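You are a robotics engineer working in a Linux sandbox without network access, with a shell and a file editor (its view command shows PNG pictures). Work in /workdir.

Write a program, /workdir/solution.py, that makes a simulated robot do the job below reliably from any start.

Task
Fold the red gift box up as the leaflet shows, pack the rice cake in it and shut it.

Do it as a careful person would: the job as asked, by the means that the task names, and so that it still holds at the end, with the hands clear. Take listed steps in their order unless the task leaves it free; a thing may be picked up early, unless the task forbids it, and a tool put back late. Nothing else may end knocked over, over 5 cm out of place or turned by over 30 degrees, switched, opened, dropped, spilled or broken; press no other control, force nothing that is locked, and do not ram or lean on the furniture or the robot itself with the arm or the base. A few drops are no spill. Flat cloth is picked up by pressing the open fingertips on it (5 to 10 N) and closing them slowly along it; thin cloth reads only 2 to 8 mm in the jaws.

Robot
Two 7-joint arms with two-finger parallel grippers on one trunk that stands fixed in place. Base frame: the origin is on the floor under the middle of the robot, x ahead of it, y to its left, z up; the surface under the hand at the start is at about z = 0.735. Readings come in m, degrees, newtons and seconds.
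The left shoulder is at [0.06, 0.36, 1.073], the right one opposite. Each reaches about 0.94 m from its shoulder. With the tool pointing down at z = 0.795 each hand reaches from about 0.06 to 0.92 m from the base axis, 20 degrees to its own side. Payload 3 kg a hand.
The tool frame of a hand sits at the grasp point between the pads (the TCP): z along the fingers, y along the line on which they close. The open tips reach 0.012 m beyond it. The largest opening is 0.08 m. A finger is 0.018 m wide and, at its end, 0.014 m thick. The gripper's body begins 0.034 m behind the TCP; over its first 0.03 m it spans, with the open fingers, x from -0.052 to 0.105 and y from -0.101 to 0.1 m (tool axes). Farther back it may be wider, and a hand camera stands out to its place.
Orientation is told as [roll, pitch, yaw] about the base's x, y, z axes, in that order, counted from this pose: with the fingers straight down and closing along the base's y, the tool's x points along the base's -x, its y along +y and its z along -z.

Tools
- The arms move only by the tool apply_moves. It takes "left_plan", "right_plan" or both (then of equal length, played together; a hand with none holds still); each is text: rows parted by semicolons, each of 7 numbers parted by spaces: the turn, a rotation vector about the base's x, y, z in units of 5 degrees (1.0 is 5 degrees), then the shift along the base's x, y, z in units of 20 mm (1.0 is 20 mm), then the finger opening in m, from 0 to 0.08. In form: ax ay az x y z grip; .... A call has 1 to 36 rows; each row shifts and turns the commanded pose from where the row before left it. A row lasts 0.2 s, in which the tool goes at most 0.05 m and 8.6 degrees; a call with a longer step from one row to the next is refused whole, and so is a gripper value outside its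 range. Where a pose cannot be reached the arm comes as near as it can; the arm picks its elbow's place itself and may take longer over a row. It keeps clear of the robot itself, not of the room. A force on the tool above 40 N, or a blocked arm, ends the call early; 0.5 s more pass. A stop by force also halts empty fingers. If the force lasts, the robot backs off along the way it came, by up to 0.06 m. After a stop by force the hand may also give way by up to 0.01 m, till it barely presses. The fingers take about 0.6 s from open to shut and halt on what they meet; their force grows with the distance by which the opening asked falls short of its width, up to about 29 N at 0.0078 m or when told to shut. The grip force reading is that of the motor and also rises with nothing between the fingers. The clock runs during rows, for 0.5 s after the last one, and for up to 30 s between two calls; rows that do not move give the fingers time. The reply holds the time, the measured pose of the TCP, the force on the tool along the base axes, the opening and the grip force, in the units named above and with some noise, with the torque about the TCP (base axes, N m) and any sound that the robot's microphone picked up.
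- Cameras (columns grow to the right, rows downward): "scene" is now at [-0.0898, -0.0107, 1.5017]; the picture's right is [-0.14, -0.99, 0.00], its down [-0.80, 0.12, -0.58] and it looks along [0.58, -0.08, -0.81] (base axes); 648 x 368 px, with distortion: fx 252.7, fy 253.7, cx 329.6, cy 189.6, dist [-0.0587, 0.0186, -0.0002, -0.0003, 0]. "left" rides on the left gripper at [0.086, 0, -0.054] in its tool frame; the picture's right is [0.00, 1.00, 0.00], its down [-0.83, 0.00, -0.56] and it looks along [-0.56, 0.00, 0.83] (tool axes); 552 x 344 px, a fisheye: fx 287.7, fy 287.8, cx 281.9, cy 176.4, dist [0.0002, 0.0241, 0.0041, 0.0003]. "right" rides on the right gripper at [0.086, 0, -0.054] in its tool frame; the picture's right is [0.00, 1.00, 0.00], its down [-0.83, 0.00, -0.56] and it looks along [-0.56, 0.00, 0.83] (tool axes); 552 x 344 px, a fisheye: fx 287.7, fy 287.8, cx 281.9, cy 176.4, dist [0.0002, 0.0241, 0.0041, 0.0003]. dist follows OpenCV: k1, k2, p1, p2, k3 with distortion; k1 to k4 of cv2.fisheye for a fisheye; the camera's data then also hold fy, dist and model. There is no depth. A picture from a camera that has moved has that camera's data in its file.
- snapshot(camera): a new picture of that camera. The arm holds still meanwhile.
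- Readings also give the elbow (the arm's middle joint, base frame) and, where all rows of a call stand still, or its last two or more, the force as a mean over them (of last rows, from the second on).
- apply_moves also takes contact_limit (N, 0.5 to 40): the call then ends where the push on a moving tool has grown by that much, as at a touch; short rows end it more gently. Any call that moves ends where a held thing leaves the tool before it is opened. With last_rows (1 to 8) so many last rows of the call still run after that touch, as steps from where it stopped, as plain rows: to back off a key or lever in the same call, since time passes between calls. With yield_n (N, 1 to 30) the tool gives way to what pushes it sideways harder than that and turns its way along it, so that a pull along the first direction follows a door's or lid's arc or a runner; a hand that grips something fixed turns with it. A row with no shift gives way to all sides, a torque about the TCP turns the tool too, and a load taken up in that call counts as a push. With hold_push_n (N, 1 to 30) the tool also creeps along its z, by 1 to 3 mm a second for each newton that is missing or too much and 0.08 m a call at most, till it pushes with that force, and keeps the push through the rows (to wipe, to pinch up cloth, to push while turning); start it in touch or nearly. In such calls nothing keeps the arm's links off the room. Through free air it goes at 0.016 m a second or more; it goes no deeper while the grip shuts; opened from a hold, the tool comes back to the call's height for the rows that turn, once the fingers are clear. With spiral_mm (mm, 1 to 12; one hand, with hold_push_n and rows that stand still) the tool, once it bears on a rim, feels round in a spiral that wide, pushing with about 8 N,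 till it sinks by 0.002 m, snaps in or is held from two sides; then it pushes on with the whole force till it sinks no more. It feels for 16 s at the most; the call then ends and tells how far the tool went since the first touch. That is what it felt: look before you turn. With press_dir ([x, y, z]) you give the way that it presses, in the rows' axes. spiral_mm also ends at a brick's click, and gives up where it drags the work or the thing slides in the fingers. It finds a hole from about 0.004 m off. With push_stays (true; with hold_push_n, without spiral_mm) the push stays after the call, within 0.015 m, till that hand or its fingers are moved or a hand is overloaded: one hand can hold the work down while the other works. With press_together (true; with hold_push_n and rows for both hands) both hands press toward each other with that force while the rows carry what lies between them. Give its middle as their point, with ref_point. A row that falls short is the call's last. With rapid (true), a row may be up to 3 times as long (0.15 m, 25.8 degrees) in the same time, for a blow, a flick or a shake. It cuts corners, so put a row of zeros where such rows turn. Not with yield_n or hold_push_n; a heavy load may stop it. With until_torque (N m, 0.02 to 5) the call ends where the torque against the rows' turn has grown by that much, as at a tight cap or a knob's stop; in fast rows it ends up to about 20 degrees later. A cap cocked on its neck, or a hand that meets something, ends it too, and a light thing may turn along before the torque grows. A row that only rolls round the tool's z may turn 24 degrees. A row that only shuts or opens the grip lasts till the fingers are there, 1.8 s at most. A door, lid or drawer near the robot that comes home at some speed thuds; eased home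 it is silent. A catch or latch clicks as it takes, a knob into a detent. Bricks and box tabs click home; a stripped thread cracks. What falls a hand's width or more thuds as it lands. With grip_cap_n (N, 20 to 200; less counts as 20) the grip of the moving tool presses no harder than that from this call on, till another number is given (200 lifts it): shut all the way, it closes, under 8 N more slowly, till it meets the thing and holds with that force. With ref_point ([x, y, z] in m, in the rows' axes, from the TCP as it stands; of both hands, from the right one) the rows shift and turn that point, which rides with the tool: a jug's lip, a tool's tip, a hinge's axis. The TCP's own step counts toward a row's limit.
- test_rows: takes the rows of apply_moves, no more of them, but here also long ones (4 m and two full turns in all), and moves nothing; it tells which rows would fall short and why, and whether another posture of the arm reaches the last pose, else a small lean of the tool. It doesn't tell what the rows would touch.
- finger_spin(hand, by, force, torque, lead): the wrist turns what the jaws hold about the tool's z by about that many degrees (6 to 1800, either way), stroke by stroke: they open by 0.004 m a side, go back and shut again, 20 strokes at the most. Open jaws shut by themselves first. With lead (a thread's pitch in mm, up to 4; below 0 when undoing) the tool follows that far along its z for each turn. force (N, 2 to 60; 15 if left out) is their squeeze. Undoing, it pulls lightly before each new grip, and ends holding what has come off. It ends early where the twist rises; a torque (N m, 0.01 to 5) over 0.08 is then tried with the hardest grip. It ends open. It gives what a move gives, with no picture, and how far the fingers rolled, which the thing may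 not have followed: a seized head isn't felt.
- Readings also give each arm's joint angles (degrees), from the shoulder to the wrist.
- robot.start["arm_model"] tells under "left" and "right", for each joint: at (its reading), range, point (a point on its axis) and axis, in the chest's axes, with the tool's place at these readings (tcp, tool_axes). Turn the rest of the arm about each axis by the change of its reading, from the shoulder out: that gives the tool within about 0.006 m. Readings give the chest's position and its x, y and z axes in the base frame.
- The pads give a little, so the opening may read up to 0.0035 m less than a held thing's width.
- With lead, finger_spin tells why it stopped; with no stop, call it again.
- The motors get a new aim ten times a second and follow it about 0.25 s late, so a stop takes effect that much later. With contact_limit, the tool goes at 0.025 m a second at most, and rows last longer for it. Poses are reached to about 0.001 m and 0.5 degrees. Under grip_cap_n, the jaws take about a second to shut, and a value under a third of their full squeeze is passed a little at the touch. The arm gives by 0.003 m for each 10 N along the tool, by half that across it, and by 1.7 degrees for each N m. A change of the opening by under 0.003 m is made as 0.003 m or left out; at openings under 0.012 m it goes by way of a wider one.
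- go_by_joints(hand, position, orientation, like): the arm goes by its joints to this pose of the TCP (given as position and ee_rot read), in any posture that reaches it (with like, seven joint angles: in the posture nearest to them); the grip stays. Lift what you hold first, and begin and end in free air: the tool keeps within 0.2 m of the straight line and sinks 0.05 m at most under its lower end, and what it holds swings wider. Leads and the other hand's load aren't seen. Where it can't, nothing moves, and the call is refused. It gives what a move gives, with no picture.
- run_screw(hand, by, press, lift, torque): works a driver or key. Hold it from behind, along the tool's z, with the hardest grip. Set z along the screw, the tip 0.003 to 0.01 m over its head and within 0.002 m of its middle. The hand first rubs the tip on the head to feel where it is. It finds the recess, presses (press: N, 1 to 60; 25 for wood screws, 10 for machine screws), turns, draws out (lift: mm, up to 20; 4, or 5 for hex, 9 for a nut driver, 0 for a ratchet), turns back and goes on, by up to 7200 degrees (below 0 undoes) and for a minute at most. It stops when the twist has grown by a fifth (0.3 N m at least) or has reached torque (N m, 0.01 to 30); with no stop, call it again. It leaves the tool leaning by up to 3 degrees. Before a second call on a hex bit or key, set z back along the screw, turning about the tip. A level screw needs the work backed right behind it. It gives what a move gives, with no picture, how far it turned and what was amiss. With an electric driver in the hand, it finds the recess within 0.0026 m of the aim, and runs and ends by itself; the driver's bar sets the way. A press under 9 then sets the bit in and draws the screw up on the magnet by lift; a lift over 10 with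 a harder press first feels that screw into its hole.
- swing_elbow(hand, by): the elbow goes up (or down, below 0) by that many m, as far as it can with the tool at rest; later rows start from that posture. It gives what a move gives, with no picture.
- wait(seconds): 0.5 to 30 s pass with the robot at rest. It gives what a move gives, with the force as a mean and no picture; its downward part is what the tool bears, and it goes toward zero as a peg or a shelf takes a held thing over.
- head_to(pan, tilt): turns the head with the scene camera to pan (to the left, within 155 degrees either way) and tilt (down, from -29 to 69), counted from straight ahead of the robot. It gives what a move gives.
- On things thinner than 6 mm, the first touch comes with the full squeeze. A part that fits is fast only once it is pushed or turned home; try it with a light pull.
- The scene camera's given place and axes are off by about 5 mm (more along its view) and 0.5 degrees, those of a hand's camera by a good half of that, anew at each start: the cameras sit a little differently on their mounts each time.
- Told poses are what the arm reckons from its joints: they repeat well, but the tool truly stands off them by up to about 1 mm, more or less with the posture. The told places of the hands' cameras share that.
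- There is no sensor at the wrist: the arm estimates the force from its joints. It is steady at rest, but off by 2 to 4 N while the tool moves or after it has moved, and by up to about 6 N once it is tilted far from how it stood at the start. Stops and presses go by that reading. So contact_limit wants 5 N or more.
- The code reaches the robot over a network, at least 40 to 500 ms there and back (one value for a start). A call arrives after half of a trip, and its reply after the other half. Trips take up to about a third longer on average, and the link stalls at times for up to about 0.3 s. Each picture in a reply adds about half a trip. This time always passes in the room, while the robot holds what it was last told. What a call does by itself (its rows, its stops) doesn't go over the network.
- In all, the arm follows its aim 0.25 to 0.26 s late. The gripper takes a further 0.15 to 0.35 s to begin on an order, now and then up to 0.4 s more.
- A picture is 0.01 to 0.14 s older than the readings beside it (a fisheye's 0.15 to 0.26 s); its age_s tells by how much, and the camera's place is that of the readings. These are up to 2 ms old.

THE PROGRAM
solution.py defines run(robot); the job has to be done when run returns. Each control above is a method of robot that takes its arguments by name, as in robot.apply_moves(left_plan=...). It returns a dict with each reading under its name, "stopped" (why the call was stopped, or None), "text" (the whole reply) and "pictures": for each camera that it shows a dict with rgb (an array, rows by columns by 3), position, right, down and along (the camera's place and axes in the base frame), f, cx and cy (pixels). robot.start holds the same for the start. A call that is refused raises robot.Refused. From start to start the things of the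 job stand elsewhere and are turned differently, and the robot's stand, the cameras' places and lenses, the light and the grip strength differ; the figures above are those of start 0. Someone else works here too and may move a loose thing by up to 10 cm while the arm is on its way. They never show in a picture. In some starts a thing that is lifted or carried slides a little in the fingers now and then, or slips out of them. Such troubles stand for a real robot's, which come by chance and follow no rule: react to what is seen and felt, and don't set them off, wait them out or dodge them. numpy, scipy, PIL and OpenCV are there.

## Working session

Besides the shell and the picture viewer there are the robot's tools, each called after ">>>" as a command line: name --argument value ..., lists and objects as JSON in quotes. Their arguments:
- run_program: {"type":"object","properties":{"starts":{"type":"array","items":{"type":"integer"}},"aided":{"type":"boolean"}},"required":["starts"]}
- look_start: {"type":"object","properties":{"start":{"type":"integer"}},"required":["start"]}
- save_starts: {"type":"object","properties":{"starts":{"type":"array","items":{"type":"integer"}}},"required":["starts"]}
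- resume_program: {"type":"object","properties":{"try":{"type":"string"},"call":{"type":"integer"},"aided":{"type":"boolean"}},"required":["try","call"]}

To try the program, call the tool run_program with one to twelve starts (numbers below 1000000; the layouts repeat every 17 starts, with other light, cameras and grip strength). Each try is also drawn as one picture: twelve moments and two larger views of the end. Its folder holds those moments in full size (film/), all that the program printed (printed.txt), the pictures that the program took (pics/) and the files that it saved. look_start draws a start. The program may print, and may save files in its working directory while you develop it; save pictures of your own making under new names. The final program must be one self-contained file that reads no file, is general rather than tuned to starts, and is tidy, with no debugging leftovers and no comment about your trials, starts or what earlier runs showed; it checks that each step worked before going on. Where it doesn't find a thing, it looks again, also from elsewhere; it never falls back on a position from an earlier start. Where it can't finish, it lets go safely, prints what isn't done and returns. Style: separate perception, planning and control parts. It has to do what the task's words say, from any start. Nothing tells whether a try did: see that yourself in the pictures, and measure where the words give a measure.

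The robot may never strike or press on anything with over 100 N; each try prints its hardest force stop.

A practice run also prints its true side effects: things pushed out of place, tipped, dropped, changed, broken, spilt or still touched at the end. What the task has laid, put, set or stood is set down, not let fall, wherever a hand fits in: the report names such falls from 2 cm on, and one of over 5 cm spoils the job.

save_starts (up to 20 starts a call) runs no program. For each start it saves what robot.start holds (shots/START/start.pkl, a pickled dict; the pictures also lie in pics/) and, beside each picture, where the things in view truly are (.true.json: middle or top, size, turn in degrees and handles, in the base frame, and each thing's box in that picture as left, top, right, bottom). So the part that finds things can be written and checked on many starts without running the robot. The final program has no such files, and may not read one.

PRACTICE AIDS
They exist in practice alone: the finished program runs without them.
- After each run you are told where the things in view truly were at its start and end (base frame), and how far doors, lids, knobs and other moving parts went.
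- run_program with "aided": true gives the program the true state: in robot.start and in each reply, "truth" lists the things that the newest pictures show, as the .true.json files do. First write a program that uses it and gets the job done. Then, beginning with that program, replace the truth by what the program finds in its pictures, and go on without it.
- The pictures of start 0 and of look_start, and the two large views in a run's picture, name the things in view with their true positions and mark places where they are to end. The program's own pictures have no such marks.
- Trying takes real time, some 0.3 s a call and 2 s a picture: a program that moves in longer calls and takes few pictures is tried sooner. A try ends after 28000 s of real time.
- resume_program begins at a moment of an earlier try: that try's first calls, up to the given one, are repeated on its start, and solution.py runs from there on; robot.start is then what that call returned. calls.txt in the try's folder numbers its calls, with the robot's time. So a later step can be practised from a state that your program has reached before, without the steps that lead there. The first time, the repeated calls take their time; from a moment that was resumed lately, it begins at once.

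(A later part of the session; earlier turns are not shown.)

```bash
cd /workdir && cat src/b_perception.py
```

```text
# ---------------------------------------------------------------------------------------------
# Perception
# ---------------------------------------------------------------------------------------------

TABLE_TOP, BOARD = 735.0, 9.0  # the table's height, the board's thickness
CARD = 2.8
HALF_WIDTH, HALF_LENGTH, WALL, LID = 46.5, 98.3, 59.0, 89.8
CAKE_SIZE = np.array([142.0, 43.0, 41.0])

Panel = namedtuple("Panel", "parent pivot axis outline")
Box = namedtuple("Box", "frame angles")
Cake = namedtuple("Cake", "centre yaw pitch")


def blank_panels():
    """The flat blank, parents first. Each outline's last and first corners bound its crease; a positive angle folds it up."""
    def across(half):
        return half + [(u, -v) for u, v in half[::-1]]
    panels = {
        "floor": Panel(None, None, None, across([(-HALF_WIDTH, HALF_LENGTH), (HALF_WIDTH, HALF_LENGTH)])),
        "front wall": Panel("floor", (-HALF_WIDTH, 0), (0, 1), across([(-HALF_WIDTH, 95), (-105, 95), (-105, 10), (-95.5, 5)])),
        "back wall": Panel("floor", (HALF_WIDTH, 0), (0, -1), across([(HALF_WIDTH, 95), (105.3, 95)])),
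        "lid": Panel("back wall", (105.3, 0), (0, -1), across([(105.3, 87), (195.1, 87)])),
        "tuck flap": Panel("lid", (195.1, 0), (0, -1), across([(195.1, 82), (225, 82), (234, 80), (241, 75), (245.3, 67), (246.4, 59)])),
    }
    ear = [(49.5, 95), (49.5, 132), (52.5, 136), (86.5, 136), (102.2, 111), (102.2, 95)]
    for hand, side in zip(HANDS, (1, -1)):
        for name, parent, outline in (
                ("front ear", "front wall", [(-u, v) for u, v in ear]),
                ("back ear", "back wall", ear),
                ("lid wing", "lid", [(108, 87), (110, 99), (116, 110), (125, 120), (135.5, 129), (148, 135.5), (170, 135.5), (187.3, 87)]),
                ("outer wall", "floor", [(46.4, HALF_LENGTH), (47.6, 157.4), (-47.6, 157.4), (-46.4, HALF_LENGTH)]),
                ("wall top", f"{hand} outer wall", [(43.2, 157.4), (43.2, 164.2), (-43.2, 164.2), (-43.2, 157.4)]),
                ("inner wall", f"{hand} wall top", [(43, 164.2), (40.5, 221.5), (-40.5, 221.5), (-43, 164.2)])):
            panels[f"{hand} {name}"] = Panel(parent, (0, side * outline[0][1]), (side, 0), [(u, side * v) for u, v in outline])
    return panels


PANELS = blank_panels()
CREASES = list(PANELS)[1:]
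FLAT = dict.fromkeys(CREASES, 0.0)


class Rim:
    """Points along the outlines of all panels of the flat blank."""

    def __init__(self):
        rows = []
        for owner, panel in enumerate(PANELS.values()):
            corners = np.array(panel.outline, float)
            for a, b in zip(corners, np.roll(corners, -1, 0)):
                along = (b - a) / np.linalg.norm(b - a)
                outward = np.array([along[1], -along[0]]) * np.sign(cv2.contourArea(corners.astype(np.float32), True))
                for index, point in enumerate(np.linspace(a, b, int(np.linalg.norm(b - a) / 6) + 2, endpoint=False)):
                    beyond = tuple(point + 0.5 * outward)
                    joined = [max(owner, number) for number, other in enumerate(PANELS.values())
                              if cv2.pointPolygonTest(np.float32(other.outline), beyond, False) >= 0]
                    rows.append((*point, 0, *along, 0, *outward, 0, owner, max(joined, default=0), index > 0))
        rows = np.array(rows)
        self.points, self.along, self.outward = rows[:, 0:3], rows[:, 3:6], rows[:, 6:9]
        self.owner, self.joint, self.straight = rows[:, 9].astype(int), rows[:, 10].astype(int), rows[:, 11] > 0
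        self.cut = self.joint == 0
        self.splits = np.flatnonzero(np.diff(self.owner)) + 1
        lines = {"floor": set()}
        for name in CREASES:
            lines[name] = lines[PANELS[name].parent] | {name}
        self.moved_by = np.array([[crease in line for crease in CREASES] for line in lines.values()])[self.owner]


RIM = Rim()


class Shape:
    """The panels of a box where they stand in the base frame."""

    def __init__(self, box):
        placed = {"floor": (box.frame.axes, box.frame.to_base((0, 0, CARD / 2)))}
        self.creases = []
        for name in CREASES:
            panel = PANELS[name]
            (axes, origin), pivot, axis = placed[panel.parent], np.array([*panel.pivot, 0.0]), np.array([*panel.axis, 0.0])
            folded = axes @ cv2.Rodrigues(axis * np.radians(box.angles[name]))[0]
            placed[name] = folded, origin + axes @ pivot - folded @ pivot
            self.creases.append((origin + axes @ pivot, axes @ axis))
        self.axes, self.origins = (np.array(part) for part in zip(*placed.values()))
        self.normals = self.axes[RIM.owner, :, 2]
        self.middle = self.turned(RIM.points) + self.origins[RIM.owner]
        mitres = np.tan(np.radians([0, *(min(box.angles[name], 100) for name in CREASES)]) / 2)[RIM.joint, None]
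        self.inward = (self.normals - mitres * self.turned(RIM.outward)) * CARD / 2

    def turned(self, vectors):
        return np.einsum("nij,nj->ni", self.axes[RIM.owner], vectors)

    def faces(self, place):
        """The rim points on those sides of the card that face a camera."""
        return self.middle + self.inward * np.sign(((place - self.middle) * self.normals).sum(1, keepdims=True))

    def hidden(self, place, points, owners):
        """Which points lie behind another panel."""
        hidden = np.zeros(len(points), bool)
        for index, (panel, axes, origin) in enumerate(zip(PANELS.values(), self.axes, self.origins)):
            eye, ends = (place - origin) @ axes, (points - origin) @ axes
            behind = np.flatnonzero((ends[:, 2] * np.sign(eye[2]) < 0) & (owners != index))
            spots = eye[:2] + (ends[behind, :2] - eye[:2]) * (eye[2] / (eye[2] - ends[behind, 2:]))
            corners = cv2.convexHull(np.float32(panel.outline))[:, 0]
            sides, offsets = np.roll(corners, -1, 0) - corners, spots[:, None] - corners
            hidden[behind] |= (sides[:, 0] * offsets[..., 1] > sides[:, 1] * offsets[..., 0]).all(1)
        return hidden


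class View:
    """A picture, sorted into colours, with its camera. The mount is that camera's error: a shift and a turn in its own axes."""

    def __init__(self, picture, mount):
        self.picture, self.mount = picture, mount
        self.told = np.array([picture[axis] for axis in ("right", "down", "along")])
        r, g, b = cv2.split(cv2.GaussianBlur(np.float32(picture["rgb"]), (0, 0), 0.6))
        self.tone = g - 0.47 * r
        self.red = (self.tone < 0) & (r > 14)
        self.green = (g > 0.92 * r) & (b < 0.74 * g) & (g > 14)
        self.wood = (self.tone > 0) & (b < 0.8 * g) & (r > 14) & ~self.green
        self.pale = self.wood & (g > 0.68 * r)
        self.leaf = cv2.morphologyEx(np.uint8(self.green), cv2.MORPH_CLOSE, cv2.getStructuringElement(cv2.MORPH_ELLIPSE, (9, 9))).view(bool)

    @property
    def place(self):
        return np.array(self.picture["position"]) * 1000 + self.mount[:3] @ self.told

    def project(self, points):
        picture, k = self.picture, self.picture["dist"]
        x, y, z = np.moveaxis((points - self.place) @ self.told.T @ cv2.Rodrigues(self.mount[3:])[0], -1, 0)
        if picture.get("model") == "fisheye":
            radius = np.hypot(x, y) + 1e-9
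            angle = np.arctan2(radius, z)
            scale = angle * np.polyval([*k[3::-1], 1], angle ** 2) / radius
            x, y = x * scale, y * scale
        else:
            x, y = x / np.maximum(z, 1), y / np.maximum(z, 1)
            square = x * x + y * y
            scale = np.polyval([k[4], k[1], k[0], 1], square) + 2 * k[2] * y + 2 * k[3] * x
            x, y = x * scale + k[3] * square, y * scale + k[2] * square
        return np.clip(np.stack([picture["f"] * x + picture["cx"], picture["fy"] * y + picture["cy"]], -1), -3000, 3000).astype(np.float32)

    def read(self, layer, points):
        """A layer of the picture at a grid of points; zero outside it."""
        return cv2.remap(np.float32(layer), self.project(points), None, cv2.INTER_LINEAR)

    def mask(self, polygons):
        mask = np.zeros(self.red.shape, np.uint8)
        for polygon in polygons:
            cv2.fillPoly(mask, [np.int32(polygon * 16)], 1, shift=4)
        return mask

    def within(self, layer, points):
        """The sum of a layer over the convex outline of the points, in square mm."""
        outline = cv2.convexHull(self.project(points))[:, 0]
        low, high = np.int32(outline.min(0)).clip(0), np.int32(outline.max(0) + 2).clip(0)
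        patch = layer[low[1]:high[1], low[0]:high[0]]
        if not patch.size:
            return 0.0
        mask = cv2.fillConvexPoly(np.zeros(np.multiply(patch.shape, 4), np.uint8), np.int32((outline - low + 0.375) * 64), 255, shift=4)
        share = cv2.resize(mask, patch.shape[::-1], interpolation=cv2.INTER_AREA) / 255
        return (share * patch).sum() * (np.linalg.norm(points.mean(0) - self.place) / self.picture["f"]) ** 2

    def covered(self, shape):
        return self.mask(np.split(self.project(shape.faces(self.place)), RIM.splits))

    def edges(self, shape, reach):
        """Looks across the card's edges in sight for where red gives way to wood, or to the tan of a cut edge.

        Gives the rim points that were found, their places, the directions across, how far out the edges lie and how surely.
        """
        faces, outward = shape.faces(self.place), shape.turned(RIM.outward)
        distance = np.linalg.norm(faces - self.place, axis=1)
        rays, pixel = (faces - self.place) / distance[:, None], distance / self.picture["f"]
        across = np.cross(shape.turned(RIM.along), rays)
        slant = np.linalg.norm(across, axis=1)
        across *= (np.sign((across * outward).sum(1)) / (slant + 1e-9))[:, None]
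        beyond = faces + across * np.maximum(2.0, 2 * pixel)[:, None]
        bare = self.read(self.covered(shape), beyond[None])[0] < 0.1
        cut_shows = RIM.cut & ((outward * rays).sum(1) * CARD < -1.2 * pixel)
        chosen = np.flatnonzero(RIM.straight & (bare | cut_shows) & (distance > 35) & (slant > 0.3) & (np.abs((shape.normals * rays).sum(1)) > 0.12))
        chosen = chosen[~shape.hidden(self.place, faces[chosen], RIM.owner[chosen])]
        step = np.maximum(0.8 * pixel[chosen], reach / 12)
        offsets = step[:, None] * np.arange(-14, 15)
        lines = faces[chosen, None] + offsets[..., None] * across[chosen, None]
        tone, red, wood = (self.read(layer, lines) if len(chosen) else offsets for layer in (self.tone, self.red, self.wood))
        rise = tone[:, 2:] - tone[:, :-2]
        peaks = (rise[:, 1:-1] >= rise[:, :-2]) & (rise[:, 1:-1] > rise[:, 2:]) & (red[:, :-4] > 0.6) & (wood[:, 4:] > 0.6)
        nearness = 1 - (offsets[:, 2:-2] / np.maximum(reach, 2.5 * step)[:, None]) ** 2
        merit = np.where(peaks, np.sqrt(np.maximum(rise[:, 1:-1], 0)) * nearness, 0)
        found = np.flatnonzero(merit.max(1) > 0)
        best = merit[found].argmax(1)
        before, peak, after = (rise[found, best + index] for index in range(3))
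        offset = offsets[found, best + 2] + step[found] * (after - before) / (4 * peak - 2 * after - 2 * before)
        chosen = chosen[found]
        return chosen, faces[chosen], across[chosen], offset, np.hypot(0.7, 0.5 * pixel[chosen])


def climb(score, start, strides, rounds):
    """Pattern search: each number is moved by its stride for as long as the score rises, then the strides are halved."""
    best = np.array(start, float)
    top = score(best)
    for scale in 0.5 ** np.arange(rounds):
        rising = True
        while rising:
            rising = False
            for move in np.vstack([np.diag(strides), -np.diag(strides)]) * scale:
                while (value := score(best + move)) > top:
                    best, top, rising = best + move, value, True
    return best


def overlap(box, views):
    """How much of what the box would cover in the pictures is red, and how much is wood, in square mm."""
    shape, areas = Shape(box), np.zeros(2)
    for view in views:
        distance = np.linalg.norm(shape.middle - view.place, axis=1)
        if distance.min() > 45:
            covered = view.covered(shape).view(bool)
            areas += np.array([np.count_nonzero(covered & view.red), np.count_nonzero(covered & view.wood)]) * (distance.mean() / view.picture["f"]) ** 2
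    return areas


def silhouette(box, views):
    red, wood = overlap(box, views)
    return red - wood


def search_crease(box, views, crease):
    """The angle of one crease that suits the silhouettes best; where they do not tell, it stays as it was thought to be."""
    guess, area = box.angles[crease], cv2.contourArea(np.float32(PANELS[crease].outline))
    options = [box._replace(angles={**box.angles, crease: angle}) for angle in guess + np.arange(-96, 97, 6) if -70 <= angle <= 135]
    return max(options, key=lambda option: silhouette(option, views) - area * abs(option.angles[crease] - guess) / 200)


def search_place(box, views, span):
    """The place within a span of the expected one that suits the silhouettes best."""
    def score(move):
        return silhouette(box._replace(frame=box.frame.moved(move[0], move[1], yaw=move[2])), views)
    grid = np.arange(-span, span + 1, 30)
    u, v, yaw = climb(score, max(((u, v, 0) for u in grid for v in grid), key=score), (12, 12, 8), 3)
    return box._replace(frame=box.frame.moved(u, v, yaw=yaw))


def fit_box(box, views, loose=(), mounts=(), reaches=(12, 7, 4, 2.5)):
    """Moves the box, its creases and the given camera mounts so that its edges lie where the pictures show them.

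    Loose creases are trusted less than the others. Also gives how many edge points agree in the end.
    """
    doubt = np.array([8, 8, 3] + [15 if crease in loose else 2 for crease in CREASES] + [3, 3, 3, 0.006, 0.006, 0.006] * len(mounts))
    change = np.concatenate([np.zeros(3 + len(CREASES)), *mounts])
    fitted = box
    for reach in reaches:
        shape, rates, errors = Shape(fitted), [], []
        pivots, axes = np.array(shape.creases).transpose(1, 0, 2)
        for view in views:
            chosen, points, across, offset, noise = view.edges(shape, reach)
            spin = np.cross(points - fitted.frame.origin, across)[:, 2:]
            folds = (np.cross(points[:, None] - pivots, across[:, None]) * axes).sum(2) * RIM.moved_by[chosen]
            camera = -np.hstack([across @ view.told.T, np.cross(points - view.place, across) @ view.told.T])
            columns = [across @ box.frame.axes[:, :2], np.radians(spin), np.radians(folds)] + [camera * (view.mount is mount) for mount in mounts]
            rates.append(np.hstack(columns) / noise[:, None])
            errors.append(offset / noise)
        rates, errors, step = np.vstack(rates), np.concatenate(errors), np.zeros(len(change))
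        for _ in range(4):
            weighted = rates.T / (1 + ((errors - rates @ step) / (0.4 * reach)) ** 2) ** 2 / 3
            step = np.linalg.solve(weighted @ rates + np.diag(doubt ** -2.0), weighted @ errors - change / doubt ** 2)
        change += step
        fitted = Box(box.frame.moved(*change[:2], yaw=change[2]), {crease: box.angles[crease] + fold for crease, fold in zip(CREASES, change[3:])})
        for mount, error in zip(mounts, change[3 + len(CREASES):].reshape(-1, 6)):
            mount[:] = error
    return fitted, np.count_nonzero(np.abs(errors - rates @ step) < 1.5)


def locate_box(guess, views, changed):
    """The box at or near its expected place, with the changed creases measured anew; None if the pictures do not bear it out."""
    for span in (0, 120):
        box = search_place(guess, views, span)
        for crease in changed:
            box = search_crease(box, views, crease)
        box, agreeing = fit_box(box, views, [crease for crease in CREASES if crease in changed or 8 < abs(box.angles[crease]) < 80])
        red, wood = overlap(box, views)
        if agreeing >= 30 and wood < 0.4 * red:
            return box
    return None


def plan_view(views, layer, frame, us, vs, z):
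    """The share of the pictures that show a colour at each point of a level grid."""
    grid = frame.to_base(np.stack(np.meshgrid(us, vs, [z], indexing="ij"), -1)[:, :, 0])
    return (sum(view.read(getattr(view, layer), grid) for view in views)
            / (sum(view.read(view.red | view.wood | view.green, grid) for view in views) + 0.01))


GROUND = Frame((0, 0, TABLE_TOP + BOARD), 0)
GROUND_GRID = np.arange(100, 1100, 5.0), np.arange(-700, 700, 5.0)


def find_blank(views):
    """Matches the flat blank's outline, turned every way, with the red on the table."""
    red = plan_view(views, "red", GROUND, *GROUND_GRID, CARD)
    matches = []
    for yaw in range(-90, 91, 5):
        pattern = np.zeros((111, 111), np.float32)
        for panel in PANELS.values():
            cv2.fillPoly(pattern, [np.int32((np.array(panel.outline) @ turn("z", yaw)[:2, :2].T / 5 + 55)[:, ::-1].round())], 1)
        _, match, _, (column, row) = cv2.minMaxLoc(cv2.matchTemplate(red, 2 * pattern - cv2.dilate(pattern, np.ones((9, 9))), cv2.TM_CCORR))
        matches.append((match / pattern.sum(), GROUND_GRID[0][row + 55], GROUND_GRID[1][column + 55], yaw))
    match, x, y, yaw = max(matches)
    return Box(GROUND.moved(x, y, yaw=yaw), FLAT) if match > 0.5 else None


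BOARD_HALF = np.array([310.0, 275.0])


def find_board(views, blank):
    """The middle of the pale board on which the blank lies."""
    us, vs = np.arange(-400, 700, 4.0), np.arange(-500, 500, 4.0)
    paleness = 2 * plan_view(views, "pale", blank, us, vs, 0) - plan_view(views, "wood", blank, us, vs, 0)
    grid = np.stack(np.meshgrid(*(np.arange(2 - half, half, 4) for half in BOARD_HALF)))

    def score(place):
        u, v = np.tensordot(turn("z", place[2])[:2, :2], grid, 1) + place[:2, None, None]
        return cv2.remap(paleness, np.float32(v - vs[0]) / 4, np.float32(u - us[0]) / 4, cv2.INTER_LINEAR).sum()
    u, v, yaw = climb(score, (BOARD_HALF[0] - 125, 0, 0), (16, 16, 4), 4)
    return blank.moved(u, v, yaw=yaw)


CAKE_HULL = np.array([(along, girth * np.cos(angle), girth * np.sin(angle)) for along, girth in ((-1, 0.7), (-0.9, 1), (0.9, 1), (1, 0.7))
                      for angle in np.arange(16) * np.pi / 8]) * CAKE_SIZE / 2


def cake_hull(cake, margin=0):
    return CAKE_HULL * (1 + 2 * margin / CAKE_SIZE) @ (turn("z", cake.yaw) @ turn("y", cake.pitch)).T + cake.centre


def resting_height(board, place, yaw):
    """A cake whose middle is off the board lies on the table, or leans on the board's edge."""
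    line = board.from_base(Frame((*place, 0), yaw).to_base([(along, 0, 0) for along in range(-60, 61, 10)]))
    off_board = (np.abs(line[:, :2]) > BOARD_HALF).any(1).mean()
    return TABLE_TOP + CAKE_SIZE[2] / 2 + (BOARD / max(1, 2 * off_board) if off_board < 1 else 0)


def fit_cake(cake, views):
    """The pose nearby whose silhouettes hold the most green and the least else.

    Also gives by how many square mm the green prevails within them, less the green that is left around them.
    """
    layers = [2 * np.float32(view.leaf) - (view.leaf | view.wood | view.red) for view in views]

    def score(pose):
        hull = cake_hull(Cake(pose[:3], *pose[3:]))
        return sum(view.within(layer, hull) for view, layer in zip(views, layers)) - 30 * (pose[2] - cake.centre[2]) ** 2 - 3 * pose[4] ** 2
    pose = climb(score, [*cake.centre, cake.yaw, cake.pitch], (4, 4, 4, 4, 4), 4)
    fitted = Cake(pose[:3], *pose[3:])
    return fitted, score(pose) - sum(view.within(view.leaf, cake_hull(fitted, 20)) - view.within(view.leaf, cake_hull(fitted, 4)) for view in views)


def find_cake(views, board, near, radius):
    """Tries the cake on every patch of green that lies within a radius of a place."""
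    frame, offsets = Frame((*near[:2], TABLE_TOP + (BOARD + CAKE_SIZE[2]) / 2), 0), np.arange(-radius - 70, radius + 70, 5.0)
    green = cv2.morphologyEx(np.uint8(plan_view(views, "green", frame, offsets, offsets, 0) > 0.55), cv2.MORPH_CLOSE, np.ones((3, 3)))
    patches, count = ndimage.label(green)
    fits = [(None, 2500)]
    for cells in (offsets[np.argwhere(patches == label + 1)] for label in range(count)):
        if 60 < len(cells) < 700 and np.linalg.norm(cells.mean(0)) < radius:
            place, along = near[:2] + cells.mean(0), np.linalg.eigh(np.cov(cells.T))[1][:, 1]
            yaw = np.degrees(np.arctan2(along[1], along[0]))
            fits.append(fit_cake(Cake(np.append(place, resting_height(board, place, yaw)), yaw, 0), views))
    return max(fits, key=lambda fit: fit[1])[0]


def cake_is_inside(box, views):
    """Whether green shows in the box's mouth, and none on the rim or beside the box."""
    def green(half_u, half_v, z):
        corners = box.frame.to_base([(u, v, height) for u in (-half_u, half_u) for v in (-half_v, half_v) for height in (z, WALL)])
        return sum(view.within(view.leaf, corners) for view in views)
    inside = green(HALF_WIDTH + 6, HALF_LENGTH + 6, WALL)
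    return inside > 1200 and green(HALF_WIDTH + 40, HALF_LENGTH + 40, WALL) < 1.15 * inside


class Eyes:
    """Takes pictures with all three cameras and keeps the errors of their mounts."""

    def __init__(self, arms):
        self.arms, self.mounts = arms, {camera: np.zeros(6) for camera in ("scene", *HANDS)}

    def views(self):
        return [View(self.arms.call("snapshot", camera=camera)["pictures"][camera], mount) for camera, mount in self.mounts.items()]

    def calibrate(self, blank, views):
        """Fits the flat blank and the mounts together; None if the pictures do not agree on one place."""
        blank, agreeing = fit_box(blank, views, mounts=list(self.mounts.values()), reaches=(12, 8, 5, 3, 2.5, 2.5))
        if agreeing >= 600 and all(wood <= 0.15 * red for red, wood in (overlap(blank, [view]) for view in views)):
            return blank._replace(angles=FLAT)
        for mount in self.mounts.values():
            mount[:] = 0
        return None
```

```bash
cd /workdir && cat dev/job.py && cat dev/real.py && cat dev/build.py
```

```text
"""offline: whole job on my physics model with truth-stubbed eyes.  job.py [-v] start ..."""
exec(open('/workdir/dev/off.py').read())
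NOISE=float(os.environ.get('NOISE',0)); VERB='-v' in sys.argv
def tbox():
    r=M.reply(None); A={t['name'][13:]:t['now'] for t in r['truth'] if 'now' in t}; return Box(truth_frame(r),A)
def noisy(b,loose):
    return Box(b.frame.moved(*M.rng.normal(0,NOISE,2),yaw=M.rng.normal(0,NOISE*.35)),{c:a+M.rng.normal(0,NOISE*(1 if c in('back wall','lid') else 2))*(c in loose or 8<abs(a)<80) for c,a in b.angles.items()})
Eyes.views=lambda s:[M.wait(0.1)]
Eyes.calibrate=lambda s,b,v:b
def find_blank(v): return tbox()
def locate_box(g,v,changed):
    b=tbox(); e=g.frame.from_base(b.frame.origin)[:2]
    if VERB: print('      look: off',e,'%.0f'%(b.frame.yaw-g.frame.yaw),' '.join('%s=%.0f(%.0f)'%(SH['red gift box '+c],b.angles[c],g.angles[c]) for c in CREASES if abs(b.angles[c]-g.angles[c])>4))
    return noisy(b,changed)
def find_board(v,f): return f.moved(185)
def find_cake(v,*a):
    c=[t for t in M.reply(None)['truth'] if t['name']=='rice cake'][0]; return Cake(np.array(c['centre'])*1000+M.rng.normal(0,NOISE,3),c['yaw'],0)
def cake_is_inside(b,v): p=b.frame.from_base(find_cake(v).centre); return abs(p[0])<30 and abs(p[1])<30 and p[2]<30
NAMES=[]
import inspect
src=open('/workdir/src/c_plan.py').read()
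def named(n,f):
    def w(*a,**k):
        r=f(*a,**k)
        if isinstance(r,list) and r and isinstance(r[0],Beat): NAMES.append(n)
        return r
    return w
for n in re.findall(r'^def (\w+)',src,re.M): globals()[n]=named(n,globals()[n])
play0=Arms.play
def play(s,f,beats,later=(),**k):
    name='+'.join(NAMES)+('~' if f.side<0 else ''); NAMES.clear(); ACC.clear(); b0=tbox(); err=''
    try: play0(s,f,beats,later,**k)
    except Trouble as e: err=' TROUBLE '+str(e); raise
    finally:
        b=tbox(); fl=' '.join('%s=%.0f'%kv for kv in sorted(ACC.items()) if kv[0][0]=='!' or re.search('cake|leaf|table|core',kv[0]) and kv[1]>0.5 and 'floor' not in kv[0] and not('cake' in name and 'tip' in kv[0] and kv[1]<14))
        if fl or err: FLAGS.append(name+':'+fl+err)
        if VERB: print('%s t=%.0f d%s y%.1f | %s | %s%s'%(name,s.reply['time_s'],b0.frame.from_base(b.frame.origin)[:2],b.frame.yaw-b0.frame.yaw,' '.join('%s=%.0f'%(SH['red gift box '+c],a) for c,a in b.angles.items() if abs(a-b0.angles[c])>1.5),' '.join('%s=%.0f'%kv for kv in sorted(ACC.items()) if kv[0][0] in '!H' or kv[1]>6 and re.search('[LR](tip|sha|bod|bla|cam|sta|l7)|cake',kv[0])),err))
Arms.play=play
def make(start,**kw):
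    global M,ACC,FLAGS
    M=Model(start,**kw); ACC={}; FLAGS=[]
    def wrap(am):
        def w(**k):
            r=am(**k)
            for k,v in M.log.items(): ACC[k]=(min if k[0]=='!' and 'reach' not in k else max)(ACC.get(k,v),v)
            return r
        return w
    M.apply_moves=wrap(M.apply_moves); M.go_by_joints=wrap(M.go_by_joints); M.swing_elbow=wrap(M.swing_elbow); return M
if __name__=='__main__':
  for s in [a for a in sys.argv[1:] if a[0]!='-']:
    run(make(int(s),seed=int(s)+int(os.environ.get('SEED',0)))); b=tbox()
    print('==',s,'t=%.0f'%M.d.time,b.frame.origin[:2],' '.join('%s=%.0f'%(SH['red gift box '+c],a) for c,a in b.angles.items() if c in('lid','tuck flap','back wall','front wall')),FLAGS,flush=True)

# ---- development driver ----
import json
def print(*a): open('out.txt','a').write(' '.join(map(str,a))+'\n')
np.set_printoptions(precision=0,suppress=True,linewidth=200)
LONG={'F':'front wall','B':'back wall','Lid':'lid','T':'tuck flap'}
for n,w in (('l','left'),('r','right')):
    LONG.update({n+'fe':w+' front ear',n+'be':w+' back ear',n+'w':w+' lid wing',n+'o':w+' outer wall',n+'t':w+' wall top',n+'i':w+' inner wall'})
SH={'red gift box '+v:k for k,v in LONG.items()}
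class Spy:
    def __init__(s,robot):
        s.robot=robot; s.start=robot.start; s.Refused=robot.Refused; s.n=RESUME['n'] if RESUME else 0; s.things={}; s.notes=[]; s.see(robot.start); s.last=robot.start
    def see(s,r):
        for t in r.get('truth',[]): s.things[t['name']]=t
    def __getattr__(s,name):
        def call(**k):
            r=getattr(s.robot,name)(**k); s.n+=1; s.see(r); s.last=r; s.notes+=['HOP']*(name in('go_by_joints','swing_elbow'))
            for l in r['text'].split('\n'):
                key=l.split(':')[0]
                if not(key.startswith(('left_','right_','chest','head','time_s','stopped','stops so')) or 'allow a turn' in key): s.notes.append(l[:230])
            open('log.jsonl','a').write(json.dumps({'n':s.n,'call':name,**{k:v for k,v in r.items() if k not in('pictures','arm_model')}},default=lambda a:a.tolist())+'\n')
            return r
        return call
    def frame(s):
        b=s.things['red gift box']; return Frame((b['centre'][0]*1000,b['centre'][1]*1000,744),b['yaw']+90)
    was={}
    def remember(s,A): s.was={k:(v if abs(v-s.was.get(k,0))>1.5 else s.was.get(k,0)) for k,v in A.items()}; return ''
    def line(s,f):
        g=s.frame(); A={SH[k]:t['now'] for k,t in s.things.items() if k in SH}
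        return 'd%s y%.0f t%d | %s'%(f.from_base(g.origin)[:2],g.yaw-f.yaw,s.things['red gift box']['tilt'],' '.join('%s=%.0f'%(k,A[k]) for k in LONG if abs(A.get(k,0)-s.was.get(k,0))>1.5 or k in 'FB' and A.get(k,0)>5))+s.remember(A)
class T:
    def __init__(s,robot):
        s.r=Spy(robot); s.a=Arms(s.r)
        if RESUME:
            s.f=Frame(*RESUME['f']); s.f0=Frame(*RESUME['f0']); s.a.aim={h:Pose(np.array(p),np.array(R),g) for h,(p,R,g) in RESUME['aim'].items()}
        else: s.f0=s.f=s.r.frame()
    def now(s,f): return s.a.aimed(f)
    def angles(s): return {SH[k]:t['now'] for k,t in s.r.things.items() if k in SH}
    def cake(s): return s.r.things['rice cake']
    def loc(s): s.f=s.r.frame(); s.keep()
    def keep(s):
        open('state.jsonl','a').write(json.dumps({'n':s.r.n,'f':[s.f.origin,s.f.yaw],'f0':[s.f0.origin,s.f0.yaw],'aim':s.a.aim},default=lambda a:a.tolist())+'\n')
    def save(s,n): pass
    def sheet(s,*a): pass
    def snap(s,*cams):
        for c in cams or ('scene','left','right'): s.r.snapshot(camera=c)
        s.keep()
    def do(s,plan,*args,side=1,film=None,views=None,each=False,**kw):
        f=s.f.mirrored(side); beats=plan(s.now(f),*args) if 'now' in plan.__code__.co_varnames[:1] else plan(*args)
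        cuts=list(range(len(beats)+1)) if each is True else [0,*(each or []),len(beats)]
        for i,j in zip(cuts,cuts[1:]):
            err=''; s.r.notes=[]
            try: s.a.play(f,beats[i:j],**{**kw,'later':beats[j:]+list(kw.get('later',[]))})
            except Trouble as e: err=' TROUBLE '+str(e)[:200]
            R=s.a.reply
            print('%d %s.%d t=%.0f %s | %s %s%s'%(s.r.n,plan.__name__,j-1,R['time_s'],s.r.line(s.f),' '.join('%s%s g%.0f'%(h[0],np.array(R[h+'_force'])@s.f.axes,R[h+'_finger_gap']*1000) for h in HANDS),' '.join(s.r.notes),err)); s.keep()
            if err and 'held thing' not in err: s.snap(); raise SystemExit
def run(robot):
    try: script(T(robot))
    except SystemExit: pass
"""build.py exp.py [run call]: solution.py = src + driver + experiment"""
import sys,os,json
s=''.join(open('/workdir/src/'+f).read() for f in sorted(os.listdir('/workdir/src')) if f.endswith('.py'))
if len(sys.argv)>1:
    R=None
    if len(sys.argv)>2: R=[r for r in map(json.loads,open(sys.argv[2]+'/state.jsonl')) if r['n']==int(sys.argv[3])][-1]
    s+='\nRESUME=%r\n'%R+open('/workdir/dev/real.py').read()+open(sys.argv[1]).read()
compile(s,'s','exec'); open('/workdir/solution.py','w').write(s)
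```

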